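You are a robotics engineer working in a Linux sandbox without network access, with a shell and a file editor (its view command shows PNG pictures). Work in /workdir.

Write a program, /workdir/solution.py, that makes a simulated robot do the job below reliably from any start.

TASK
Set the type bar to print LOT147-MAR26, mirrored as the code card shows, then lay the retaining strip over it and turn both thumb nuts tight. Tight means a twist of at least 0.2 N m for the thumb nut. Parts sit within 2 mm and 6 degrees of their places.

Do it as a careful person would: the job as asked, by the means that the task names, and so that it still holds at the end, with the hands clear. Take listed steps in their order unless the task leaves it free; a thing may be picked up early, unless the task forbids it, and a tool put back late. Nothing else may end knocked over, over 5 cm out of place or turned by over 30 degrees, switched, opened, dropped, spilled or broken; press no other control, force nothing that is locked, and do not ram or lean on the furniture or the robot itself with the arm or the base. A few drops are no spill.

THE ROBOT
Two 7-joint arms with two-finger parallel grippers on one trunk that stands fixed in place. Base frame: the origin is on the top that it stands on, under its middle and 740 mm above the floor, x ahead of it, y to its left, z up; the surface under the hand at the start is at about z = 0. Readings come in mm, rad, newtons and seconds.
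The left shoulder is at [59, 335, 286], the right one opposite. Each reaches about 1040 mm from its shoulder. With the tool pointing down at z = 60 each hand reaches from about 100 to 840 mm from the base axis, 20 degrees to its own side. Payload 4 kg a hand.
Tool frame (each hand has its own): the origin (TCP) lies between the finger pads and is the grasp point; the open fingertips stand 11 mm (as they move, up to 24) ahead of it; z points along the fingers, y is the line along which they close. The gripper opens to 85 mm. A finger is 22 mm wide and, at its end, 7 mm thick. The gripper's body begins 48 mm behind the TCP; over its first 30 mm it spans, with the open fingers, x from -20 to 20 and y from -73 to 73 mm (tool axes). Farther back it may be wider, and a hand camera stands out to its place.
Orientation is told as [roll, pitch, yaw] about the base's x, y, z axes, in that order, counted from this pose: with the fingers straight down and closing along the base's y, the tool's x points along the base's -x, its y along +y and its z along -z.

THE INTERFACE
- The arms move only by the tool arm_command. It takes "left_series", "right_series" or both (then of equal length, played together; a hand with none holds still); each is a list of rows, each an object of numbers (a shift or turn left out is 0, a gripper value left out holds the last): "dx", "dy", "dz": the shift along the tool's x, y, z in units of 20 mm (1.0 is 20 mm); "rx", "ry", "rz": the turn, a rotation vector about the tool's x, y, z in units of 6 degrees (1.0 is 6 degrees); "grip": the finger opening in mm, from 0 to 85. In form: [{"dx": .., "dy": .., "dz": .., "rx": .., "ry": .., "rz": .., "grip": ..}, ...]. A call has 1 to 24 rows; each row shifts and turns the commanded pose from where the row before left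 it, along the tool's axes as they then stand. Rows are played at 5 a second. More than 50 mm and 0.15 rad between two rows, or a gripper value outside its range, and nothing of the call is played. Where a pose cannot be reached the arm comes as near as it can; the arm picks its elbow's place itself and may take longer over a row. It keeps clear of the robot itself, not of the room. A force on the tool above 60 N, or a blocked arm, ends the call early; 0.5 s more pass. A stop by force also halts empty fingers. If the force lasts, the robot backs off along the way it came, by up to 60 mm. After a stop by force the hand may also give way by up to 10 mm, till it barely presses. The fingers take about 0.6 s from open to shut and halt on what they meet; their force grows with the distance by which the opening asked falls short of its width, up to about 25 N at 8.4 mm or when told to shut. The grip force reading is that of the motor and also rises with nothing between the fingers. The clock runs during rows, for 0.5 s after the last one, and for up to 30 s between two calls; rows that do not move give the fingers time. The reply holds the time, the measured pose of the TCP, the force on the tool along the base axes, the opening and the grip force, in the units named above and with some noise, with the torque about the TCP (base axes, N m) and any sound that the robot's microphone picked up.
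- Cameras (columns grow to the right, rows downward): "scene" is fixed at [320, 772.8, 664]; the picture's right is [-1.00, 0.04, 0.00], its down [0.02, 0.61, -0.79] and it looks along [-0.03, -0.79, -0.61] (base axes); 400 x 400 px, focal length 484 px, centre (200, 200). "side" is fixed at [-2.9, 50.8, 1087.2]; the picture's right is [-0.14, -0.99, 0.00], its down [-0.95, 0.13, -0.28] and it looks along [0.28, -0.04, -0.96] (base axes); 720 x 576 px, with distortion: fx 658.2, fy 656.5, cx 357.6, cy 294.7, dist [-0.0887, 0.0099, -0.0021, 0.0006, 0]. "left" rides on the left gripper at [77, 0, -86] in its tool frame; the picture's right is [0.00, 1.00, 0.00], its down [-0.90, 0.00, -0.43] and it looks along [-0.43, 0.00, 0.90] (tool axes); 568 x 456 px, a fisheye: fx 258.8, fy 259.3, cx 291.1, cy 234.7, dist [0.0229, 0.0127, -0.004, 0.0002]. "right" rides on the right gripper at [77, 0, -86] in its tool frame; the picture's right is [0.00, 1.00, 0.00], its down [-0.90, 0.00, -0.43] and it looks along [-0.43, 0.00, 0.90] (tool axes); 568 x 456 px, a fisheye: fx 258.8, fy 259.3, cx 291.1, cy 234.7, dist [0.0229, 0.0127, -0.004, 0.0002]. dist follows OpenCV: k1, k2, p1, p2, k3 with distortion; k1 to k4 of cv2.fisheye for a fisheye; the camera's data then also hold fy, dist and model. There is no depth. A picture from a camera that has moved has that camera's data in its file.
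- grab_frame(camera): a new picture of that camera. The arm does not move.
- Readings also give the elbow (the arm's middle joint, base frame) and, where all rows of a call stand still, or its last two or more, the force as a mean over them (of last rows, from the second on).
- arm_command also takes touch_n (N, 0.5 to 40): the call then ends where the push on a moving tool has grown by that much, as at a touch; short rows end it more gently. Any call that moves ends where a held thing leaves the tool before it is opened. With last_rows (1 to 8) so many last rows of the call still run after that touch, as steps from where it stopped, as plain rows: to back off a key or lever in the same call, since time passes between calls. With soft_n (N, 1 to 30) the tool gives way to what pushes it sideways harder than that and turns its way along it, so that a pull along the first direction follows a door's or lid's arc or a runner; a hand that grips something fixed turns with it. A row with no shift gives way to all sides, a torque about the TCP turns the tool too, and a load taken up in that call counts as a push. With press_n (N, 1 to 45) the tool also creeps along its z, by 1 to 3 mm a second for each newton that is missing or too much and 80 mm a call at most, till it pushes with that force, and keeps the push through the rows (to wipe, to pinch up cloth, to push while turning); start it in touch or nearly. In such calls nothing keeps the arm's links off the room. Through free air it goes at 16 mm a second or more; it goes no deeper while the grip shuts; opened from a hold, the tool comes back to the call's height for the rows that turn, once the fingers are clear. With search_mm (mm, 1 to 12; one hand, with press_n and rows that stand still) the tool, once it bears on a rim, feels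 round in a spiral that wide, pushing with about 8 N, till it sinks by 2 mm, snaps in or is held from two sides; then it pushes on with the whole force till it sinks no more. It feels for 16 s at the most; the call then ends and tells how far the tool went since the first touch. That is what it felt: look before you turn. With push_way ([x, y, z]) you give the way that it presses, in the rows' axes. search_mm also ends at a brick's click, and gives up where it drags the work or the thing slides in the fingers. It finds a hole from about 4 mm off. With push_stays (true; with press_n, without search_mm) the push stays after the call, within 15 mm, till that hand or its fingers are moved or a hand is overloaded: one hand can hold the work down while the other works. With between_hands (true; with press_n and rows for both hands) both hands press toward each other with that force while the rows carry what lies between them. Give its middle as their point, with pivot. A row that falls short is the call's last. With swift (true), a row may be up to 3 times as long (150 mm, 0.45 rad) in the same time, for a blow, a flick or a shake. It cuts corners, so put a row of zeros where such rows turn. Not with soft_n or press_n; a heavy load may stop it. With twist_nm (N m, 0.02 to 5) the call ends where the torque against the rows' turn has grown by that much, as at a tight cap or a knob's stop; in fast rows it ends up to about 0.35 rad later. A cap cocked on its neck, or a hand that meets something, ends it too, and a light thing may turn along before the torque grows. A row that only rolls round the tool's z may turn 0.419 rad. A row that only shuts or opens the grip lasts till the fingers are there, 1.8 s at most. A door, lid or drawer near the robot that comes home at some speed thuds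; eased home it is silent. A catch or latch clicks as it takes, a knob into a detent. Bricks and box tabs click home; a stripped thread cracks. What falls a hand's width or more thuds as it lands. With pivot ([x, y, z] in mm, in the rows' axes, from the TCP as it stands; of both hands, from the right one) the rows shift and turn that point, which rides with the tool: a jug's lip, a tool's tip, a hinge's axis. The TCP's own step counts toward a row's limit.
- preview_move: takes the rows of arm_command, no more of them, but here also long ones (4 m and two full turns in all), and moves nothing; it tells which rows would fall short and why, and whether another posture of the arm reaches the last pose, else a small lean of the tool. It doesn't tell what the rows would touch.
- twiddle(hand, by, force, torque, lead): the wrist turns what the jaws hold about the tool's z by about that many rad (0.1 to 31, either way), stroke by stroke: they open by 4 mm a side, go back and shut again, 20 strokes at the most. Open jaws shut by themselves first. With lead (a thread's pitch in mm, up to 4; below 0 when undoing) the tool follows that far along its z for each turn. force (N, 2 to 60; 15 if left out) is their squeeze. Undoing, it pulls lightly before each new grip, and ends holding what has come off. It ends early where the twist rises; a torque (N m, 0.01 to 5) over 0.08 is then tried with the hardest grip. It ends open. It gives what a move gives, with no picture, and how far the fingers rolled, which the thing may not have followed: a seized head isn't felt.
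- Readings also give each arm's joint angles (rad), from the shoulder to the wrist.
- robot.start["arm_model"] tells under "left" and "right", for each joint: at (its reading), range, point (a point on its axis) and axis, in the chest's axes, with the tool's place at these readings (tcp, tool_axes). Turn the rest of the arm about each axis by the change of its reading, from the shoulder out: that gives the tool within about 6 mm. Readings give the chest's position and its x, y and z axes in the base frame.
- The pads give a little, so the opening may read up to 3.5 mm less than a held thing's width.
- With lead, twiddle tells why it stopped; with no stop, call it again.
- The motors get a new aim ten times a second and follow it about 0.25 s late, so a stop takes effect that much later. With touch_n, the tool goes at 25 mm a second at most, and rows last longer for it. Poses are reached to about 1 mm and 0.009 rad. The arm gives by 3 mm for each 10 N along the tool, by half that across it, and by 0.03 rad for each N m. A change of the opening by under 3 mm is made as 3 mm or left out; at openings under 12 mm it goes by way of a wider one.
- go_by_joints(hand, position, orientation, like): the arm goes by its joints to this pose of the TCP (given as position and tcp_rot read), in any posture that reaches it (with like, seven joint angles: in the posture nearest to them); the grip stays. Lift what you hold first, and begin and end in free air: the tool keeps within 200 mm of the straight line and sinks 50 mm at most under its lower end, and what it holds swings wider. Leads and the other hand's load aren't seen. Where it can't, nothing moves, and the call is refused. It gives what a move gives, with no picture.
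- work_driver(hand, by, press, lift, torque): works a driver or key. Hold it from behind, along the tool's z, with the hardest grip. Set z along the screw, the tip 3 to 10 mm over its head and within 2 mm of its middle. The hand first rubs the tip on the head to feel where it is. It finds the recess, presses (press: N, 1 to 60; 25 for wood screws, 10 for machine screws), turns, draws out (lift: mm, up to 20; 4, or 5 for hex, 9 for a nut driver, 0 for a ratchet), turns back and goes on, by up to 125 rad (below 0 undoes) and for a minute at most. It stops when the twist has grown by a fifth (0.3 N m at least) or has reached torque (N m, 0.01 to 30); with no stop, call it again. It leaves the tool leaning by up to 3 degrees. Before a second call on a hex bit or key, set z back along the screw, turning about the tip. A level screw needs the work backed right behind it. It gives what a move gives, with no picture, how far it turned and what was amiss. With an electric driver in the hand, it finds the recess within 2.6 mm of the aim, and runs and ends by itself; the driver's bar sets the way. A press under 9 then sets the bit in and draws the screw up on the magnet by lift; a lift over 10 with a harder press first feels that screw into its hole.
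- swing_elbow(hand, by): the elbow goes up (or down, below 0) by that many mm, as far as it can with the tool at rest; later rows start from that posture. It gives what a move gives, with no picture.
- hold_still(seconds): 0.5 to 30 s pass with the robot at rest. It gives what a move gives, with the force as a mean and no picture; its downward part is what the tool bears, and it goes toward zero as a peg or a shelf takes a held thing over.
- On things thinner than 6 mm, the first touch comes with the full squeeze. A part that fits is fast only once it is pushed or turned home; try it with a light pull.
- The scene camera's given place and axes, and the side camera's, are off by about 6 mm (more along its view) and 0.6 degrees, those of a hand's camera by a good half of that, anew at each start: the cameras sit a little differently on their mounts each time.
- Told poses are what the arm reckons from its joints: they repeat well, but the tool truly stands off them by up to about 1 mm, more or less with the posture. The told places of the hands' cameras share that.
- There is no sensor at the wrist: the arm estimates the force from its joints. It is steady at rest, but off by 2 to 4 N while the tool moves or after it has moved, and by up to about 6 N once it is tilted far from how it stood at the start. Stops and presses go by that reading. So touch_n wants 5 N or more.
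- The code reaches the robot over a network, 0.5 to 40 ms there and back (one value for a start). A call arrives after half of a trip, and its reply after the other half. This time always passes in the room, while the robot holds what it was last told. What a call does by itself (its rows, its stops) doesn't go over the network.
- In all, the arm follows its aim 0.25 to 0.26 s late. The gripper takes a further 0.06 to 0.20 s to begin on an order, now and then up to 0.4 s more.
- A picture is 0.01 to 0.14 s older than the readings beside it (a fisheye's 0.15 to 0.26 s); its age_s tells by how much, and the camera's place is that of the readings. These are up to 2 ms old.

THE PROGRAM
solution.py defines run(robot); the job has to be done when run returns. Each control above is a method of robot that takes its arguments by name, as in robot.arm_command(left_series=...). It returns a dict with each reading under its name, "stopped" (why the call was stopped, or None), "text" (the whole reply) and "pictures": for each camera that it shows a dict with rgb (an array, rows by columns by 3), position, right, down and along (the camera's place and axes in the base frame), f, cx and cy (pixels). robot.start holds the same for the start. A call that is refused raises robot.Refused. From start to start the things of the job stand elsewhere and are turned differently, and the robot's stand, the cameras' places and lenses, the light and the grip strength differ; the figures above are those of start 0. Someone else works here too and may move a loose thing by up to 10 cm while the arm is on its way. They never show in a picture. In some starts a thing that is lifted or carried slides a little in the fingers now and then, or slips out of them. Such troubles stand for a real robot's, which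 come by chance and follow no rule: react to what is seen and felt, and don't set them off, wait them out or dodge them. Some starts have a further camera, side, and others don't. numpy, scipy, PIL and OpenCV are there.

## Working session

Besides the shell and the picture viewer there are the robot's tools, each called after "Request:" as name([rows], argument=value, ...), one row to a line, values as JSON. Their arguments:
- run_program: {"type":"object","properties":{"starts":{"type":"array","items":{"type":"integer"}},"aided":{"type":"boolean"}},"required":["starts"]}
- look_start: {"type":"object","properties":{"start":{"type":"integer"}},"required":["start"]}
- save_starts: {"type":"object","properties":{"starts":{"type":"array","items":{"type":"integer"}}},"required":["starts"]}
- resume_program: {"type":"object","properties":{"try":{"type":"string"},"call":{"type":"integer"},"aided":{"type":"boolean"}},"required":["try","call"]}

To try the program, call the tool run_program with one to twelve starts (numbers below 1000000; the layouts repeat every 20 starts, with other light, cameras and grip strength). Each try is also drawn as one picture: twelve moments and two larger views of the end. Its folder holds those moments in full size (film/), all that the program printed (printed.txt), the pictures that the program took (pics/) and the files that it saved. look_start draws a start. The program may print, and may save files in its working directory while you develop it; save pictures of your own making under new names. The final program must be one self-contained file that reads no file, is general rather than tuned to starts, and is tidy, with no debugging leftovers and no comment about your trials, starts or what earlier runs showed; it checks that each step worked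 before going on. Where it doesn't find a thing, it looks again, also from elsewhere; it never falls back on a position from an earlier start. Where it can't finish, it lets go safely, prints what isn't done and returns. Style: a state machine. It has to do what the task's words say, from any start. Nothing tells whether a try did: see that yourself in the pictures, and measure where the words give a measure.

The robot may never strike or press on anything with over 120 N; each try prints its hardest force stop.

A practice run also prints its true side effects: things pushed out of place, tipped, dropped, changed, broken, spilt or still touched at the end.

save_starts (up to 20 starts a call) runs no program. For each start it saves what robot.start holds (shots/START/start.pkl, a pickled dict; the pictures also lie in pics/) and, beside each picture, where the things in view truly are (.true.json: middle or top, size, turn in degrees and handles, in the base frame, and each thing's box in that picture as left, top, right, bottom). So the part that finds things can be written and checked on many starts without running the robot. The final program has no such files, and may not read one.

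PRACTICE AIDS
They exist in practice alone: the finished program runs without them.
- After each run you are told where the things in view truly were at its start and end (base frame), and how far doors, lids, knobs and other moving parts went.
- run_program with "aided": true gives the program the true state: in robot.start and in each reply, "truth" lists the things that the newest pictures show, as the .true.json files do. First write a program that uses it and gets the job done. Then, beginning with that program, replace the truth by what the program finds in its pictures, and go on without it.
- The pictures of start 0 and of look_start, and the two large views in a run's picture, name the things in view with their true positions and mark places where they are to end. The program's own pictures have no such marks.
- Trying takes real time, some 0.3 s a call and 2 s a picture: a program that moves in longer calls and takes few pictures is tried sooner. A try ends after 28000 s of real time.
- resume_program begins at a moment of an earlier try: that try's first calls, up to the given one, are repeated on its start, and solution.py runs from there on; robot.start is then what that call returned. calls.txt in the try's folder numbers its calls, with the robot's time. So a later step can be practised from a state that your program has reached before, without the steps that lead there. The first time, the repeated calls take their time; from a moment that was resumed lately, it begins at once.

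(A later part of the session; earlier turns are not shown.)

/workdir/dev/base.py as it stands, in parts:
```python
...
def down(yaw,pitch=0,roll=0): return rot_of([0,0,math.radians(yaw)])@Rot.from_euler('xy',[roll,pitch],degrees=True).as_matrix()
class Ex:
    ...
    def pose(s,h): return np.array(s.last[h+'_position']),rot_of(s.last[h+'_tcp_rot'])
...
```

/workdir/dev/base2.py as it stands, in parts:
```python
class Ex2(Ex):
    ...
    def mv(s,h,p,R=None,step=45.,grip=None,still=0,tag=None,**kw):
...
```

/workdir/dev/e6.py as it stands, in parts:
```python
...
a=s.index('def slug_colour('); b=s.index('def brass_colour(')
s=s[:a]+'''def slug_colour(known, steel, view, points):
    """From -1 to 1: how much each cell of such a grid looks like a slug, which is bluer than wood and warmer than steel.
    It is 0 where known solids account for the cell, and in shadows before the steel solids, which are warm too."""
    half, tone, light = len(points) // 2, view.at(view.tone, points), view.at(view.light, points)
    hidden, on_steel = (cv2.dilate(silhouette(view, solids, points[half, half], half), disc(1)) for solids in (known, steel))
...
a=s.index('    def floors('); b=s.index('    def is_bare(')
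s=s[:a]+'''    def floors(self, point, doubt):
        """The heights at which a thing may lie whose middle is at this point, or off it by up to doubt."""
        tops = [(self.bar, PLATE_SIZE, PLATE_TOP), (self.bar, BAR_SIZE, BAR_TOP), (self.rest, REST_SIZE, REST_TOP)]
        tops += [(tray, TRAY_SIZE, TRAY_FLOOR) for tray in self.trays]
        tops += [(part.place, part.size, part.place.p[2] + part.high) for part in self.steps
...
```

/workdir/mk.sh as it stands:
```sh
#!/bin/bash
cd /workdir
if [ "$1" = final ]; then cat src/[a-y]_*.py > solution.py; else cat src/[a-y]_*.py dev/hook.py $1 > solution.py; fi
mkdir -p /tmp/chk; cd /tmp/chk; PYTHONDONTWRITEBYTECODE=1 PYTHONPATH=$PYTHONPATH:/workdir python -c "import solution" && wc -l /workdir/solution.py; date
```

```bash
cd /workdir; cat dev/ex8.py; echo; for r in 010_start0 011_start0 016_start52 017_start52 018_start52 019_start52; do echo "== $r"; cut -c1-200 runs/$r/printed.txt | head -50; done; grep -n "tighten\|run_down" runs/036_start211/log.txt | cut -c1-200; grep -n -A3 -B3 "twist_nm" runs/036_start211/calls.txt | cut -c1-200 | tail -20
```

```text
def run(robot):
    e=Ex2(robot); h='right'
    def tn(tag,names=('nut','letter l')):
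        r=e.snap(h,tag)
        for t in r['truth']:
            if any(n in t['name'] for n in names) and t['centre'][1]<0: print('   TRUE',t['name'],t['centre'],t['yaw'],t['tilt'])
    def show(tag):
        L=e.last
        print(tag,L[h+'_position'],round(math.degrees(L[h+'_tcp_rot'][2]),1),'T',L[h+'_ft_torque'],'w',L[h+'_gripper_width'],L[h+'_grasp_force'],'t',L['time'],(L['stopped'] or '')[:270],[(k,L[k]) for k in L if not k.startswith(('left','right','chest','text','time','stopped','pictures','truth'))])
    e.last=robot.hold_still(seconds=0.5); e.cmd[h]=e.pose(h)
    for tq in (0.2,0.25,0.3,0.4,0.6,1.0):
        e.cmd[h]=e.pose(h)
        e.mv(h,[215.0,-123.8,67.2],down(-58),still=2,grip=33); show('start')
        e.last=robot.twiddle(hand=h,by=1.0,force=60,torque=tq,lead=1.0); show('tw%.2f'%tq); tn('tw')

== 010_start0
start [215.3, -123.8, 69.9] [0.002, 0.005, -0.96] F [-1.2, -0.1, 0.6] T [0.07, -0.24, 0.07] w 32.8 0.1 t 388.4 None {}
shut [215.0, -124.1, 70.0] -55.0 F [-1.7, -0.6, 1.4] T [-0.08, -0.19, 0.12] w 25.6 24.9 t 389.3  [("right joints allow a turn about the tool's z of", [5.585, -3.316])]
turn0 [215.1, -124.1, 69.8] -125.5 F [-1.9, -0.9, 0.8] T [0.14, -0.17, 0.08] w 25.6 24.4 t 390.9  [("right joints allow a turn about the tool's z of", [4.363, -4.538])]
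snap 0 right t rt 4.2 None
   TRUE thumb nut [215.0, -124.0, 51.0] 131.0 0
back [215.0, -124.1, 69.6] -55.2 F [-1.2, -0.5, 0.4] T [0.04, -0.28, 0.08] w 25.6 24.8 t 393.9  [("right joints allow a turn about the tool's z of", [5.585, -3.316])]
turn1 [215.1, -124.0, 69.2] -125.4 F [-0.4, -0.1, -0.3] T [-0.03, -0.28, 0.1] w 25.6 24.5 t 395.4  [("right joints allow a turn about the tool's z of", [4.363, -4.538])]
snap 1 right t rt 2.4 None
   TRUE thumb nut [215.0, -124.0, 51.0] 61.0 0
back [215.0, -123.8, 69.5] -55.0 F [-2.5, -1.0, 1.3] T [0.0, -0.15, -0.02] w 25.9 25.0 t 398.1  [("right joints allow a turn about the tool's z of", [5.585, -3.491])]
turn2 [215.3, -123.6, 68.9] -125.4 F [1.8, 0.0, -0.9] T [-0.15, 0.29, 0.03] w 25.6 24.9 t 400.4  [("right joints allow a turn about the tool's z of", [4.363, -4.538])]
snap 2 right t rt 2.2 None
   TRUE thumb nut [215.0, -124.0, 50.0] -8.0 0
back [215.1, -124.2, 70.2] -55.0 F [-2.3, -1.0, 0.7] T [-0.07, -0.32, 0.11] w 25.9 24.9 t 403.1  [("right joints allow a turn about the tool's z of", [5.585, -3.491])]
turn3 [215.3, -123.8, 68.5] -125.5 F [-0.2, 1.2, -0.4] T [-0.02, -0.03, 0.16] w 25.6 24.6 t 404.6  [("right joints allow a turn about the tool's z of", [4.363, -4.538])]
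snap 3 right t rt 2.3 None
   TRUE thumb nut [215.0, -124.0, 50.0] -74.0 0
back [214.9, -123.8, 70.3] -55.2 F [0.0, -0.4, 5.6] T [-0.18, -0.13, 0.02] w 25.9 24.8 t 408.1  [("right joints allow a turn about the tool's z of", [5.585, -3.491])]
turn4 [215.5, -123.5, 67.9] -125.4 F [-1.7, 3.7, 0.0] T [0.03, -0.33, 0.16] w 25.6 25.0 t 409.7  [("right joints allow a turn about the tool's z of", [4.363, -4.538])]
snap 4 right t rt 2.1 None
   TRUE thumb nut [215.0, -124.0, 50.0] -140.0 0
back [215.0, -124.0, 68.2] -55.3 F [-1.3, -0.1, -0.2] T [-0.17, -0.13, 0.01] w 25.6 25.0 t 412.6  [("right joints allow a turn about the tool's z of", [5.585, -3.491])]
turn5 [215.4, -123.5, 66.6] -125.3 F [0.8, 2.0, -1.9] T [-0.17, -0.05, 0.13] w 25.2 25.0 t 414.2  [("right joints allow a turn about the tool's z of", [4.363, -4.538])]
snap 5 right t rt 1.9 None
   TRUE thumb nut [215.0, -124.0, 50.0] 156.0 0
back [215.1, -124.0, 68.0] -55.1 F [-2.5, 0.6, 0.2] T [-0.04, -0.46, 0.1] w 25.6 24.8 t 417.1  [("right joints allow a turn about the tool's z of", [5.585, -3.491])]
turn6 [215.3, -123.8, 66.6] -125.1 F [0.4, 0.3, -3.5] T [0.01, -0.01, 0.07] w 25.6 24.8 t 419.4  [("right joints allow a turn about the tool's z of", [4.363, -4.538])]
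snap 6 right t rt 4.0 None
   TRUE thumb nut [215.0, -124.0, 50.0] 87.0 0
back [214.8, -123.4, 68.8] -55.3 F [-0.1, -0.2, 4.4] T [-0.07, -0.15, 0.03] w 25.6 25.2 t 423.8  [("right joints allow a turn about the tool's z of", [5.585, -3.491])]
turn7 [215.7, -123.4, 66.9] -125.5 F [-1.4, 4.9, 1.5] T [-0.32, -0.34, 0.11] w 25.6 25.1 t 425.3  [("right joints allow a turn about the tool's z of", [4.363, -4.538])]
snap 7 right t rt 2.8 None
   TRUE thumb nut [215.0, -124.0, 49.0] 22.0 0
back [215.0, -124.3, 67.6] -55.5 F [-0.1, -1.3, 1.3] T [-0.22, -0.02, 0.16] w 25.6 24.8 t 428.3  [("right joints allow a turn about the tool's z of", [5.585, -3.491])]
turn8 [215.3, -124.2, 66.3] -125.2 F [-1.9, 1.8, -2.6] T [-0.24, -0.34, 0.0] w 25.6 25.2 t 430.6  [("right joints allow a turn about the tool's z of", [4.363, -4.538])]
snap 8 right t rt 2.7 None
   TRUE thumb nut [215.0, -124.0, 49.0] -48.0 0
back [215.0, -123.9, 68.6] -55.4 F [-2.9, 0.3, 0.7] T [-0.2, -0.11, 0.18] w 25.6 24.7 t 433.5  [("right joints allow a turn about the tool's z of", [5.585, -3.491])]
turn9 [215.2, -123.8, 67.0] -125.5 F [-0.5, 0.8, -0.2] T [-0.18, -0.2, 0.05] w 25.6 25.0 t 435.1  [("right joints allow a turn about the tool's z of", [4.363, -4.538])]
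snap 9 right t rt 3.4 None
   TRUE thumb nut [215.0, -124.0, 49.0] -113.0 0
back [214.8, -124.1, 68.2] -55.4 F [-0.6, -0.4, 3.1] T [-0.24, 0.04, 0.13] w 25.6 24.3 t 438.6  [("right joints allow a turn about the tool's z of", [5.585, -3.491])]
turn10 [215.7, -123.6, 66.5] -125.3 F [0.8, -0.4, 0.4] T [-0.12, 0.04, 0.16] w 25.6 24.8 t 440.1  [("right joints allow a turn about the tool's z of", [4.363, -4.538])]
snap 10 right t rt 2.3 None
   TRUE thumb nut [215.0, -124.0, 49.0] 177.0 0
back [215.2, -124.0, 66.5] -55.5 F [-2.8, -1.5, -0.8] T [-0.02, -0.06, 0.08] w 25.6 24.7 t 443.1  [("right joints allow a turn about the tool's z of", [5.585, -3.491])]
  part11 [215.1, -123.9, 66.0] -69.3 F [-1.1, 0.7, 1.1] T [-0.34, -0.15, 0.09] w 25.6 24.7 t 443.8  [("right joints allow a turn about the tool's z of", [5.411, -3.665])]
  part11 [215.2, -123.7, 66.0] -83.2 F [-1.7, 1.1, -0.3] T [-0.19, -0.34, 0.12] w 25.6 24.9 t 444.6  [("right joints allow a turn about the tool's z of", [5.236, -3.84])]
  part11 [215.3, -123.7, 66.0] -97.5 F [0.3, 0.4, 0.3] T [-0.06, 0.05, -0.03] w 25.6 25.1 t 446.1  [("right joints allow a turn about the tool's z of", [4.887, -4.189])]
  part11 [215.4, -123.7, 66.0] -111.3 F [0.0, 1.5, -0.6] T [-0.18, 0.02, 0.16] w 25.6 25.2 t 446.8  [("right joints allow a turn about the tool's z of", [4.712, -4.363])]
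== 011_start0
start [215.8, -123.7, 67.2] -58.1 T [-0.04, -0.15, 0.09] w 33.1 0.0 t 510.1  []
tw0.20 [215.1, -123.9, 66.8] -63.1 T [0.24, -0.22, -0.01] w 38.9 0.1 t 522.5 the twist at the wrist rose to the torque asked for [('fingers rolled', 0.035), ('strokes', 2)]
snap 0 right tw rt 1.6 None
   TRUE letter l slug [215.0, -94.0, 39.0] -90.0 0
   TRUE thumb nut [215.0, -124.0, 48.0] -69.0 0
start [215.0, -123.8, 66.9] -57.8 T [-0.13, -0.12, 0.1] w 32.8 0.1 t 523.7  []
tw0.25 [215.0, -123.8, 66.3] -62.0 T [-0.21, -0.12, 0.24] w 38.9 0.1 t 536.5 the twist at the wrist rose to the torque asked for [('fingers rolled', 0.035), ('strokes', 2)]
snap 1 right tw rt 1.8 None
   TRUE letter l slug [215.0, -94.0, 39.0] -90.0 0
   TRUE thumb nut [215.0, -124.0, 48.0] -69.0 0
start [215.0, -124.0, 67.4] -58.5 T [-0.11, -0.08, 0.14] w 32.8 0.0 t 537.7  []
tw0.30 [215.6, -123.5, 67.3] -115.3 T [-0.2, 0.02, -0.01] w 38.9 0.1 t 544.6  [('fingers rolled', 0.995), ('strokes', 1)]
snap 2 right tw rt 1.7 None
   TRUE letter l slug [215.0, -94.0, 39.0] -90.0 0
   TRUE thumb nut [215.0, -124.0, 48.0] -70.0 0
start [214.4, -123.4, 67.2] -58.3 T [-0.17, -0.03, 0.18] w 32.8 0.1 t 547.2  []
tw0.40 [214.8, -123.6, 67.0] -115.4 T [-0.21, -0.02, 0.16] w 38.9 0.1 t 554.8  [('fingers rolled', 0.995), ('strokes', 1)]
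snap 3 right tw rt 1.5 None
   TRUE letter l slug [215.0, -94.0, 39.0] -90.0 0
   TRUE thumb nut [215.0, -124.0, 48.0] -70.0 0
start [214.7, -124.1, 67.6] -58.5 T [-0.02, -0.36, -0.02] w 32.8 0.1 t 557.3  []
tw0.60 [215.3, -123.6, 67.1] -115.5 T [-0.33, -0.08, 0.18] w 38.9 0.1 t 563.7  [('fingers rolled', 0.995), ('strokes', 1)]
snap 4 right tw rt 1.6 None
   TRUE letter l slug [215.0, -94.0, 39.0] -90.0 0
   TRUE thumb nut [215.0, -124.0, 48.0] -70.0 0
start [215.2, -124.1, 67.2] -57.9 T [-0.37, -0.05, 0.1] w 32.8 0.1 t 566.3  []
tw1.00 [215.8, -123.0, 67.2] -115.4 T [-0.08, -0.21, 0.11] w 38.9 0.0 t 572.6  [('fingers rolled', 0.995), ('strokes', 1)]
snap 5 right tw rt 1.6 None
   TRUE letter l slug [215.0, -94.0, 39.0] -90.0 0
   TRUE thumb nut [215.0, -124.0, 48.0] -71.0 0
== 016_start52
the right thumb nut has moved
the right thumb nut does not get tight
the right thumb nut did not go in
row 1 steps farther than a row can; nothing moved
the right thumb nut is not in sight
the right thumb nut is not in sight
the right thumb nut is not in sight
the right thumb nut is not in sight
the right thumb nut is not in sight
the right thumb nut is not in sight
the right thumb nut is not in sight
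the right thumb nut is not in sight
the right thumb nut is not in sight
the right thumb nut is not in sight
the right thumb nut is not in sight
Not done: right thumb nut, left thumb nut
== 017_start52
[ 265.1 -173.1   69.8] 32.9
grip 0 step 2.8 [(0.12, 1), (0.16, 14), (0.19, 2), (0.22, 41), (0.25, 21), (0.3, '-')]
grip 0 step 8 [(0.12, 1), (0.16, 1), (0.19, 4), (0.22, 20), (0.25, 24), (0.3, 43)]
grip 0 step 22 [(0.12, 0), (0.16, 3), (0.19, 21), (0.22, 20), (0.25, 23), (0.3, '-')]
grip 33 step 2.8 [(0.04, '-'), (0.08, 5), (0.12, 23)]
grip 33 step 8 [(0.04, 2), (0.08, '-'), (0.12, '-')]
grip 33 step 22 [(0.04, 10), (0.08, 37), (0.12, 32)]
static [0.0, 0.15, 0.19, 0.13, 0.17, 0.12, 0.12, 0.22, 0.25, 0.31, 0.23, 0.33]
open [0.27, 0.28, 0.28, 0.28, 0.28, 0.29]
static [0.4, 0.28, 0.28, 0.28, 0.23, 0.12, 0.12, 0.09, 0.23, 0.23, -0.01, 0.17]
open [0.17, 0.17, 0.18, 0.17, 0.17, 0.17]
time: 496.2
left_position: [391.4, 519.8, 330.6]
left_tcp_rot: [-0.002, -0.002, 3.138]
left_ft_force: [0.9, 2.5, -1.3]
left_ft_torque: [-0.52, 0.25, 0.1]
left_gripper_width: 60.5
left_grasp_force: 0.1
left_joint angles: [0.136, 0.206, 0.82, 1.609, -0.15, 1.393, 0.705]
left_elbow: [150.8, 325.0, 697.1]
right_position: [265.1, -173.9, 70.2]
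right_tcp_rot: [0.006, -0.004, -0.961]
right_ft_force: [-0.5, 2.0, 0.9]
right_ft_torque: [-0.27, -0.18, 0.18]
right_gripper_width: 33.6
right_grasp_force: 0.0
right_joint angles: [-0.157, 0.717, -1.164, 2.41, 1.105, 0.747, 0.319]
right_elbow: [326.9, -382.1, 607.1]
right joints allow a turn about the tool's z of: [5.934, -3.142]
chest position: [-0.2, -0.1, 285.7]
chest axes: [[1.0, 0.0, 0.0], [0.0, 1.0, 0.0], [0.0, 0.0, 1.0]]
== 018_start52
dx 1 [([-2.1, 1.3, 0.4], 0.4, ''), ([-5.6, 0.3, 0.8], 0.6, ''), ([-8.7, 1.6, 0.2], 0.6, ''), ([-10.6, 1.2, 0.0], 0.8, ''), ([-11.4, 2.0, 1.4], 2.8, ''), ([-11.6, 2.4, 2.3], 3.7, '')]
  rest [[-11.6, 2.3, 2.2], [-11.6, 2.4, 2.3], [-11.3, 2.2, 2.3]]
dx -1 [([2.6, -1.5, -0.4], -0.1, ''), ([4.6, -0.8, 0.8], -0.1, ''), ([8.3, -1.7, 0.7], -0.3, ''), ([9.8, -1.4, 0.6], -0.4, ''), ([11.2, -3.1, -0.0], -1.9, ''), ([11.7, -2.4, -0.0], -2.8, '')]
  rest [[11.8, -2.5, -0.2], [11.6, -2.5, -0.3], [11.6, -2.3, 0.1]]
dz -1 [([1.0, 1.5, 7.8], -0.5, ''), ([0.8, 2.3, 13.3], -1.3, ''), ([1.0, 1.7, 13.7], -3.2, ''), ([-0.0, 1.8, 11.9], -5.3, ''), ([0.2, 1.6, 0.1], -10.3, 'stopped in row 1 (right hand):'), ([-1.4, 1.2, 
  rest [[-1.4, 1.2, 1.3], [-1.3, 1.2, 1.3], [-1.4, 1.2, 1.3]]
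grip 0 [(0.15, 6), (0.2, 6), (0.25, 3), (0.3, 0), (0.35, 0)]
grip 33 [(0.03, 4), (0.06, 5), (0.1, 2), (0.15, 0)]
== 019_start52
[ 265.6 -172.9   70. ] 32.9
start 157.0
twiddle 2 100.0 0.995 1 
twiddle 2 43.0 0.995 1 
twiddle 2 4.0 0.541 2 the twist at the wrist rose to the torqu
twiddle 5 2.0 0.0 2 the twist at the wrist rose to the torqu
twiddle 5 2.0 0.0 2 the twist at the wrist rose to the torqu
twiddle 10 2.0 0.017 2 the twist at the wrist rose to the torqu
twiddle 10 2.0 0.0 2 the twist at the wrist rose to the torqu
twiddle 15 2.0 0.0 2 the twist at the wrist rose to the torqu
twiddle 15 2.0 0.0 2 the twist at the wrist rose to the torqu
twiddle 20 2.0 0.0 2 the twist at the wrist rose to the torqu
twiddle 60 -11.0 0.995 1 
normal [-16.0, -18.0, -18.0, -19.0, -19.0, -19.0] [0.0, -2.0, -0.0] 25.5 None
slow [-20.0, -21.0, -22.0] [0.0, -1.0, -0.0] 25.5 None
swift [-22.0, -22.0] [0.0, -1.0, -1.0] 25.5 None
high [-23.0, -23.0] [0.0, -1.0, -0.0] 25.5 None
low [-24.0, -25.0] [1.0, 1.0, -1.0] 25.9 None
y+3 [-25.0, -26.0] [-2.0, -9.0, -1.0] 25.9 None
y+5 [-26.0, -26.0] [-2.0, -13.0, -2.0] 25.9 None
x+9 [-26.0, -22.0] [-4.0, -13.0, -1.0] 25.5 None
x+12 [-23.0, -23.0] [2.0, -2.0, 0.0] 0.0 stopped in row 8 (right hand): the held thing left the tool; the commanded pose is now the measured one
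x-12 [-21.0, -23.0] [-0.0, -0.0, -0.0] 0.0 stopped in row 6 (right hand): the held thing left the tool; the commanded pose is now the measured one
normal [-11.0, -12.0] [3.0, -1.0, -1.0] 25.5 None
156:302 v89 t601 c0 l run_down:right thumb nut 
163:335 v89 t764 c0 l tighten:right thumb nut X.X.XXX.X true [([265.0, -174.0, 48.0], 114.0, 0), ([365.0, -2.0, 6.0], -121.0, 0)]
173:395 v94 t900 c0 l run_down:left thumb nut 
180:428 v94 t1093 c1 l tighten:left thumb nut X.XX...XX.X true [([265.0, -174.0, 48.0], 114.0, 0), ([265.0, 74.0, 48.0], -146.0, 0)]
```

```bash
cd /workdir; cat dev/base2.py | head -60; cat dev/ex9.py; sed -n '150,181p' runs/036_start211/log.txt | cut -c1-170; sed -n '336,342p;372,385p' runs/036_start211/calls.txt | cut -c1-160
```

```text
class Ex2(Ex):
    def __init__(s,robot):
        Ex.__init__(s,robot); s.cmd={h:s.pose(h) for h in('left','right')}
    def show(s,h,tag):
        L=s.last
        print(tag,L[h+'_position'],L[h+'_tcp_rot'],'F',L[h+'_ft_force'],'T',L[h+'_ft_torque'],'w',L[h+'_gripper_width'],L[h+'_grasp_force'],'t',L['time'],L['stopped'],{k:v for k,v in L.items() if not k.startswith(('left_','right_','chest','text','time','stopped','pictures','truth','left j','right j'))})
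    def mv(s,h,p,R=None,step=45.,grip=None,still=0,tag=None,**kw):
        p=np.array(p,float); R=s.cmd[h][1] if R is None else R
        rows=s.rows(h,p,R,step,grip=grip,frm=s.cmd[h])+[dict(dx=0.)]*still
        for i in range(0,len(rows),24):
            s.last=s.r.arm_command(**{h+'_series':rows[i:i+24]},**kw)
            if s.last['stopped']: break
        q,Q=s.pose(h)
        if any('out of reach' in k for k in s.last): print(s.last['text']); raise SystemExit
        if s.last['stopped']: s.cmd[h]=(np.r_[p[:2],q[2]],R)
        else: s.cmd[h]=(p+0.25*(q-p)*(np.linalg.norm(q-p)<1.2),R)
        if tag: s.show(h,tag)
    def raw(s,h,rows,tag,**kw):
        s.last=s.r.arm_command(**{h+'_series':rows},**kw); s.show(h,tag); s.cmd[h]=s.pose(h) if kw else s.cmd[h]
    def fine(s,h,p,R=None,tol=0.25):
        p=np.array(p,float)
        s.mv(h,p,R,still=2)
        for k in range(8):
            if np.abs(s.pose(h)[0]-p)[:2].max()<tol: break
            s.last=s.r.arm_command(**{h+'_series':[dict(dz=-.15)]}); s.cmd[h]=(s.cmd[h][0]+[0,0,3],s.cmd[h][1]); s.mv(h,p,still=2)
        s.show(h,'fine%d'%k)
    def true(s,h,name):
        r=s.snap(h,name)
        print('   TRUE',[(t['centre'],t['yaw'],t['tilt'],t['foot_top_z']) for t in r['truth'] if name in t['name']])

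def run(robot):
    arms=[Arm(n,robot) for n in ("left","right")]
    for a in arms:
        a.view(robot.start["pictures"][a.name])
    for a in arms:
        s=a.side
        a.go(Pose(np.array([340,s*200,max(290,a.pose.p[2])]),a.pose.yaw))
        for y in (200,380):
            a.go(a.wound(Pose(np.array([340,s*y,290.]),s*90)))
            a.view()
            print(a.name,a.value("position"),a.value("elbow"),a.value("joint angles"),a.reading["time"],round(a.twist(a.pose)))
        a.go(a.wound(Pose(np.array([210,s*550,330.]),180)))
        print(a.name,a.value("position"),a.value("elbow"),a.value("joint angles"),a.reading["time"],round(a.twist(a.pose)))
      in hand exp [341.9, -92.0, -0.3]@-89.9 moved [-0.72, 0.05, -0.0] 0.0 true [([342.0, -92.0, 6.0], 138.0, 1), ([365.0, -2.0, 6.0], -121.0, 0)]
293 v87 t479 c1 l pick_up:right thumb nut [341.9, -92.1, 26.6]@120.1 final True w 26.0
      in hand exp [265.1, -173.5, 65.5]@-85.0 moved [-0.56, 0.1, 0.0] 0.0 true [([265.0, -174.0, 72.0], 143.0, 1), ([365.0, -2.0, 6.0], -121.0, 0)]
298 v88 t481 c1 l carry:right thumb nut 
      call 302 arm_command l [264.8, -174.0, 74.3] F [-0.4, -0.7, 2.0] w 26.0 stopped in row 5 (left hand): TOUCH  
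300 v89 t485 c0 l put_in:right thumb nut 
302 v89 t601 c0 l run_down:right thumb nut 
      call 337 arm_command l [265.0, -174.0, 68.1] F [-0.9, -0.1, 0.3] w 25.7 stopped in row 5 (left hand): the torque grew by the amount asked; the commanded pose is now
      call 347 arm_command l [265.3, -173.6, 68.4] F [-1.8, 0.1, 1.5] w 26.0 stopped in row 9 (left hand): the torque grew by the amount asked; the commanded pose is now 
      call 357 arm_command l [265.0, -173.4, 68.1] F [0.2, 0.2, -0.1] w 26.0 stopped in row 5 (left hand): the torque grew by the amount asked; the commanded pose is now 
      call 362 arm_command l [264.9, -173.2, 68.1] F [1.0, -1.3, 0.6] w 25.7 stopped in row 4 (left hand): the torque grew by the amount asked; the commanded pose is now 
      call 367 arm_command l [264.6, -173.6, 68.5] F [-0.3, 0.2, 1.8] w 25.7 stopped in row 2 (left hand): the torque grew by the amount asked; the commanded pose is now 
      call 377 arm_command l [264.8, -173.7, 68.3] F [-0.5, -0.7, 1.2] w 25.7 stopped in row 2 (left hand): the torque grew by the amount asked; the commanded pose is now
335 v89 t764 c0 l tighten:right thumb nut X.X.XXX.X true [([265.0, -174.0, 48.0], 114.0, 0), ([365.0, -2.0, 6.0], -121.0, 0)]
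      unevenness 0.011
      unevenness 0.003
382 v90 t769 c1 l find_part:left thumb nut [365.8, -2.1, 0.0]@-89.9 true [([265.0, -174.0, 48.0], 114.0, 0), ([365.0, -2.0, 6.0], -121.0, 0)]
      in hand exp [366.0, -2.4, 0.1]@-90.0 moved [-1.17, 0.02, -0.0] 0.0 true [([265.0, -174.0, 48.0], 114.0, 0), ([365.0, -2.0, 6.0], -121.0, 0)]
386 v92 t776 c1 l pick_up:left thumb nut [365.8, -2.1, 26.6]@120.1 final True w 25.7
      in hand exp [265.1, 73.4, 66.1]@-85.0 moved [-1.16, -0.08, -0.0] 0.0 true [([265.0, -174.0, 48.0], 114.0, 0), ([264.0, 74.0, 72.0], -116.0, 0)]
391 v93 t779 c1 l carry:left thumb nut 
      call 395 arm_command l [265.7, 73.0, 75.2] F [0.2, -0.1, 2.2] w 25.7 stopped in row 4 (left hand): TOUCH  ('q', [1.801, 1.082, 1.588, 2.238, -1.161, 1.288, 1.34], [
393 v94 t782 c0 l put_in:left thumb nut 
395 v94 t900 c0 l run_down:left thumb nut 
      call 430 arm_command l [265.5, 73.1, 68.3] F [0.7, 0.0, 1.4] w 25.7 stopped in row 2 (left hand): the torque grew by the amount asked; the commanded pose is now the
      call 440 arm_command l [265.1, 73.8, 68.2] F [-0.2, 0.2, 1.2] w 25.7 stopped in row 2 (left hand): the torque grew by the amount asked; the commanded pose is now th
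      call 445 arm_command l [265.2, 73.4, 69.2] F [0.1, -0.2, 1.2] w 25.7 stopped in row 3 (left hand): the torque grew by the amount asked; the commanded pose is now th
      call 465 arm_command l [265.4, 73.4, 68.6] F [-1.0, 0.6, 1.7] w 25.7 stopped in row 3 (left hand): the torque grew by the amount asked; the commanded pose is now th
      call 470 arm_command l [265.2, 74.0, 68.9] F [0.0, 0.3, -0.2] w 25.7 stopped in row 3 (left hand): the torque grew by the amount asked; the commanded pose is now th
      call 480 arm_command l [264.8, 73.5, 68.7] F [1.6, -0.2, 0.5] w 25.7 stopped in row 6 (left hand): the torque grew by the amount asked; the commanded pose is now th
428 v94 t1093 c1 l tighten:left thumb nut X.XX...XX.X true [([265.0, -174.0, 48.0], 114.0, 0), ([265.0, 74.0, 48.0], -146.0, 0)]
485 v95 t1097 c0 l finish: 
336 601.9 s arm_command
337 604.1 s arm_command
338 606.3 s arm_command
339 612.0 s arm_command
340 618.0 s arm_command
341 619.1 s arm_command
342 621.8 s arm_command
372 731.4 s arm_command
373 734.9 s arm_command
374 741.3 s arm_command
375 747.5 s arm_command
376 748.6 s arm_command
377 749.5 s arm_command
378 751.0 s arm_command
379 757.2 s arm_command
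380 763.4 s arm_command
381 764.5 s arm_command
382 764.5 s grab_frame
383 767.2 s arm_command
384 767.2 s grab_frame
385 769.0 s arm_command
```

```bash
cd /workdir; cat dev/base.py | head -50; cat > dev/ex10.py <<'E'

def run(robot):
    e=Ex2(robot); h='left'
    def yaw():
        r=robot.grab_frame(camera=h)
        return [t['yaw'] for t in r['truth'] if 'nut' in t['name'] and t['centre'][1]<-100]
    def show(tag):
        L=e.last
        print(tag,'yaw',yaw(),'hand',round(math.degrees(L[h+'_tcp_rot'][2]),1),'w',L[h+'_gripper_width'],L[h+'_grasp_force'],(L['stopped'] or '')[:40],L.get('fingers rolled'),L.get('strokes'))
    e.last=robot.hold_still(seconds=0.5); e.cmd[h]=e.pose(h)
    p0=e.pose(h)[0]; y0=math.degrees(e.last[h+'_tcp_rot'][2]); show('start')
    e.last=robot.arm_command(left_series=[{'grip':0}]); show('shut')
    e.last=robot.arm_command(left_series=[{'grip':33}]); show('open')
    def home(y=y0):
        e.cmd[h]=e.pose(h); e.mv(h,p0,down(y),still=2,grip=33)
    for tq in (0.16,0.18,0.2,0.22,0.24,0.26):
        home(); e.last=robot.twiddle(hand=h,by=0.9,force=60,torque=tq,lead=1.0); show('tw%.2f'%tq)
    for rep in range(2):
        home(y0-60); e.last=robot.arm_command(left_series=[{'grip':0}]); e.cmd[h]=e.pose(h)
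        e.mv(h,p0,down(y0),still=2); show('undo')
        for k in range(3):
            e.last=robot.arm_command(left_series=[{'grip':33}]); home(y0-30); e.last=robot.arm_command(left_series=[{'grip':0}]); e.cmd[h]=e.pose(h)
            if abs(wrap180(yaw()[0]-114))>45: break
            e.mv(h,p0,down(y0),still=2); show('undo')
        e.last=robot.arm_command(left_series=[{'grip':33}])
        for tq in (0.03,0.06,0.1,0.13,0.16,0.18,0.2,0.22):
            for k in range(3):
                home(); e.last=robot.twiddle(hand=h,by=0.9,force=60,torque=tq,lead=1.0); show('tw%.2f'%tq)
                if e.last['stopped']: break
def wrap180(a): return (a+180)%360-180
E
cat dev/base.py dev/base2.py dev/ex10.py > solution.py; python -c "import ast;ast.parse(open('solution.py').read())"
```

```text
import math, time, pickle
import numpy as np, cv2
from scipy.spatial.transform import Rotation as Rot
R0=np.diag([-1.,1.,-1.])
def rot_of(rpy): return Rot.from_euler('xyz',rpy).as_matrix()@R0
def down(yaw,pitch=0,roll=0): return rot_of([0,0,math.radians(yaw)])@Rot.from_euler('xy',[roll,pitch],degrees=True).as_matrix()
class Ex:
    def __init__(s,robot):
        s.r=robot; s.last=robot.start; s.n=0; s.log=[]
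    def pose(s,h): return np.array(s.last[h+'_position']),rot_of(s.last[h+'_tcp_rot'])
    def rows(s,h,p,R,step=45.,astep=0.14,grip=None,frm=None):
        p0,Ra=frm or s.pose(h)
        rv=Rot.from_matrix(Ra.T@R).as_rotvec()
        n=max(1,math.ceil(np.linalg.norm(p-p0)/step),math.ceil(np.linalg.norm(rv)/astep))
        out=[]
        for i in range(n):
            Ri=Ra@Rot.from_rotvec(rv*i/n).as_matrix()
            d=Ri.T@(p-p0)/n/20; w=np.degrees(rv/n)/6
            row=dict(dx=d[0],dy=d[1],dz=d[2],rx=w[0],ry=w[1],rz=w[2])
            row={k:float(v) for k,v in row.items()}
            if grip is not None: row['grip']=float(grip)
            out.append(row)
        return out
    def go(s,h,p,R,step=45.,grip=None,verbose=True,**kw):
        p=np.array(p,float)
        rows=s.rows(h,p,R,step,grip=grip)
        for i in range(0,len(rows),24):
            t=time.time()
            s.last=s.r.arm_command(**{h+'_series':rows[i:i+24]},**kw)
            if s.last['stopped']: break
        q,Q=s.pose(h)
        if verbose: print(h,'go',p.round(1),'err',(q-p).round(2),np.degrees(Rot.from_matrix(Q@R.T).as_rotvec()).round(2),'q',s.last[h+'_joint angles'],'F',s.last[h+'_ft_force'],'w',s.last[h+'_gripper_width'],'t',s.last['time'],s.last['stopped'],list(s.last['pictures']),'rt %.1f'%(time.time()-t))
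    def grip(s,h,g):
        s.last=s.r.arm_command(**{h+'_series':[dict(grip=float(g))]})
        print('grip',g,s.last[h+'_gripper_width'],s.last[h+'_grasp_force'],s.last['time'])
    def snap(s,cam,tag=''):
        t=time.time()
        r=s.r.grab_frame(camera=cam)
        p=dict(r['pictures'][cam])
        if cam in('left','right'):
            p['tcp']=np.array(r.get(cam+'_position',s.last[cam+'_position'])); p['rpy']=np.array(r.get(cam+'_tcp_rot',s.last[cam+'_tcp_rot']))
        p['cam']=cam; p['tag']=tag; p['truth']=r.get('truth')
        pickle.dump(p,open(f'snap_{s.n:03d}.pkl','wb'))
        print('snap',s.n,cam,tag,'rt %.1f'%(time.time()-t), r.get('time')); s.n+=1
        return r
```

Request:
resume_program(try="036_start211", call=380, aided=true)

```text
start 211: the program ran to its end; ended at 1264 s after 148 calls; force stops 0; side effects: none; picture: runs/037_start211/film.png
truly, at the start (base frame, mm): letter l slug middle [418.0, -326.0, 21.0], turned -79.0 degrees; letter o slug middle [361.0, -333.0, 21.0], turned -86.0 degrees; letter t slug middle [290.0, 232.0, 21.0], turned 102.0 degrees; figure one slug middle [355.0, 201.0, 21.0], turned -78.0 degrees; figure four slug middle [373.0, -421.0, 21.0], turned -84.0 degrees; figure seven slug middle [281.0, 275.0, 21.0], turned -83.0 degrees; dash slug middle [329.0, 330.0, 21.0], turned -74.0 degrees; letter m slug middle [347.0, 244.0, 21.0], turned -83.0 degrees; letter a slug middle [272.0, 318.0, 21.0], turned -76.0 degrees; letter r slug middle [412.0, -282.0, 21.0], turned 103.0 degrees; figure two slug middle [355.0, -290.0, 21.0], turned 101.0 degrees; figure six slug middle [338.0, 287.0, 21.0], turned -76.0 degrees; retaining strip middle [445.0, -50.0, 16.0], turned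 -90.0 degrees; thumb nut middle [342.0, -92.0, 6.0], turned 138.0 degrees; thumb nut middle [365.0, -2.0, 6.0], turned -121.0 degrees; type leaflet middle [620.0, -330.0, 133.0], turned -96.0 degrees
truly, at the end (base frame, mm): letter l slug middle [265.0, -144.0, 39.0], turned -90.0 degrees; letter o slug middle [265.0, -127.0, 39.0], turned -90.0 degrees; letter t slug middle [265.0, -110.0, 39.0], turned -90.0 degrees; figure one slug middle [265.0, -92.0, 39.0], turned -90.0 degrees; figure four slug middle [265.0, -75.0, 39.0], turned -90.0 degrees; figure seven slug middle [265.0, -58.0, 39.0], turned -90.0 degrees; dash slug middle [265.0, -41.0, 39.0], turned -90.0 degrees; letter m slug middle [265.0, -25.0, 39.0], turned -90.0 degrees; letter a slug middle [265.0, -8.0, 39.0], turned -90.0 degrees; letter r slug middle [265.0, 9.0, 39.0], turned -90.0 degrees; figure two slug middle [265.0, 26.0, 39.0], turned -89.0 degrees; figure six slug middle [265.0, 43.0, 39.0], turned -89.0 degrees; retaining strip middle [266.0, -51.0, 38.0], turned -90.0 degrees; thumb nut middle [265.0, -174.0, 48.0], turned 111.0 degrees; thumb nut middle [365.0, -2.0, 6.0], turned -121.0 degrees; type tray middle [393.0, -351.0, 5.0], turned -82.0 degrees
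017 3
tw0.18 yaw [114.0] hand 73.2 w 38.8 0.1  0.908 1
tw0.20 yaw [114.0] hand 74.1 w 38.8 0.1  0.908 2
tw0.22 yaw [113.0] hand 71.0 w 39.1 0.1  0.908 2
tw0.24 yaw [113.0] hand 103.9 w 38.8 0.0  0.908 2
tw0.26 yaw [113.0] hand 73.1 w 38.8 0.0  0.908 1
undo yaw [113.0] hand 124.5 w 25.7 22.6  None None
undo yaw [113.0] hand 124.6 w 25.7 22.7  None None
undo yaw [114.0] hand 124.7 w 25.7 22.8  None None
undo yaw [114.0] hand 124.4 w 25.7 22.7  None None
tw0.03 yaw [114.0] hand 125.1 w 38.8 0.0 the twist at the wrist rose to the torqu 0.0 2
tw0.06 yaw [114.0] hand 124.7 w 38.8 0.0 the twist at the wrist rose to the torqu 0.0 2
tw0.10 yaw [114.0] hand 125.0 w 38.8 0.0 the twist at the wrist rose to the torqu 0.0 2
tw0.13 yaw [113.0] hand 71.5 w 39.1 0.0  0.908 2
tw0.13 yaw [113.0] hand 124.0 w 38.8 0.0 the twist at the wrist rose to the torqu 0.035 2
tw0.16 yaw [113.0] hand 73.3 w 38.8 0.1  0.908 2
tw0.16 yaw [113.0] hand 72.8 w 38.8 0.0  0.908 2
tw0.16 yaw [113.0] hand 122.3 w 38.8 0.0 the twist at the wrist rose to the torqu 0.035 2
tw0.18 yaw [113.0] hand 124.2 w 38.8 0.0 the twist at the wrist rose to the torqu 0.035 2
tw0.20 yaw [113.0] hand 119.2 w 38.8 0.1 the twist at the wrist rose to the torqu 0.017 2
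tw0.22 yaw [112.0] hand 73.0 w 38.8 0.0  0.908 1
tw0.22 yaw [112.0] hand 72.8 w 38.8 0.1  0.908 1
tw0.22 yaw [112.0] hand 73.0 w 38.8 0.0  0.908 1
undo yaw [112.0] hand 124.5 w 25.7 22.7  None None
undo yaw [112.0] hand 124.6 w 25.7 23.2  None None
undo yaw [112.0] hand 124.5 w 25.7 22.4  None None
undo yaw [113.0] hand 124.5 w 25.7 22.8  None None
tw0.03 yaw [113.0] hand 124.7 w 38.8 0.1 the twist at the wrist rose to the torqu 0.0 2
tw0.06 yaw [113.0] hand 124.2 w 38.8 0.1 the twist at the wrist rose to the torqu 0.017 2
tw0.10 yaw [113.0] hand 124.3 w 38.8 0.0 the twist at the wrist rose to the torqu 0.017 2
tw0.13 yaw [113.0] hand 122.8 w 38.8 0.0 the twist at the wrist rose to the torqu 0.017 2
tw0.16 yaw [113.0] hand 122.9 w 38.8 0.0 the twist at the wrist rose to the torqu 0.017 2
tw0.18 yaw [112.0] hand 71.2 w 38.8 0.0  0.908 2
tw0.18 yaw [112.0] hand 72.8 w 38.8 0.0  0.908 1
tw0.18 yaw [112.0] hand 73.2 w 38.8 0.0  0.908 1
tw0.20 yaw [111.0] hand 70.6 w 38.8 0.0  0.908 2
tw0.20 yaw [111.0] hand 118.9 w 38.8 0.1 the twist at the wrist rose to the torqu 0.035 2
tw0.22 yaw [111.0] hand 73.1 w 38.8 0.0  0.908 1
tw0.22 yaw [111.0] hand 70.4 w 38.8 0.0  0.908 2
tw0.22 yaw [111.0] hand 116.8 w 38.8 0.1 the twist at the wrist rose to the torqu 0.035 2
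```

```bash
cd /workdir; ./mk.sh final; rm -rf src_bak4; cp -r src src_bak4; python -m pyflakes solution.py 2>&1 | head; python - <<'E'
import ast,re,collections
s=open('/workdir/solution.py').read()
t=ast.parse(s)
defs=set()
for n in ast.walk(t):
    if isinstance(n,(ast.FunctionDef,ast.ClassDef)): defs.add(n.name)
    if isinstance(n,ast.Name) and isinstance(n.ctx,ast.Store): defs.add(n.id)
    if isinstance(n,ast.Attribute) and isinstance(n.ctx,ast.Store): defs.add(n.attr)
    if isinstance(n,ast.alias): defs.add((n.asname or n.name))
loads=collections.Counter()
for n in ast.walk(t):
    if isinstance(n,ast.Name) and isinstance(n.ctx,ast.Load): loads[n.id]+=1
    if isinstance(n,ast.Attribute) and isinstance(n.ctx,ast.Load): loads[n.attr]+=1
print('unused',sorted(d for d in defs if not loads[d]))
for f in ast.walk(t):
    if isinstance(f,ast.FunctionDef):
        used={n.id for n in ast.walk(f) if isinstance(n,ast.Name) and isinstance(n.ctx,ast.Load)}
        st={n.id for n in ast.walk(f) if isinstance(n,ast.Name) and isinstance(n.ctx,ast.Store)}
        un=[a.arg for a in f.args.args if a.arg not in used and a.arg!='self']+[x for x in st if x not in used and x!='_']
        if un: print(f.name,un)
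print('long lines',[ (i+1,len(l)) for i,l in enumerate(s.splitlines()) if len(l)>130])
print(re.findall(r'truth|open\(|pickle|print\(.*|start \d+|trial\b',s))
E
grep -n "#" solution.py
```

```text
1969 /workdir/solution.py
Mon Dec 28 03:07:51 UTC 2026
python3.13: No module named pyflakes
unused ['_']
other_grasps ['arm']
targets ['grasp']
sight ['view', 'scene']
measure ['first', 'second', 'floors']
find_near ['view', 'place']
find_in_hand ['view', 'place']
sight ['scene']
grasps ['arm']
long lines [(414, 131), (484, 134), (585, 132), (1043, 141), (1047, 131), (1069, 138), (1160, 135), (1189, 132), (1270, 134), (1272, 134), (1306, 131), (1322, 132), (1361, 133), (1479, 141), (1514, 133), (1517, 133), (1540, 139)]
['trial', 'trial', 'trial', 'trial', 'print(what)', 'print("Not done: " + ", ".join(missing) if missing else "Done: the type is set and clamped.")']
21:# The bar's x axis runs from its last pocket to its first one, at the robot's right; slugs and strip lie alike.
31:# The strokes of each sign as it prints, on a grid of 4 by 6 units of 2 mm.
52:# ---------------------------------------------------------------- geometry
185:# ---------------------------------------------------------------- vision
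638:# ---------------------------------------------------------------- arms
864:# ---------------------------------------------------------------- parts
1192:# ---------------------------------------------------------------- scene
1396:# ---------------------------------------------------------------- planning
1568:# ---------------------------------------------------------------- the job
1601:    # -------- moves
1701:    # -------- states: finding things
1831:    # -------- states: moving things
1929:    # -------- states: troubles and the end
```

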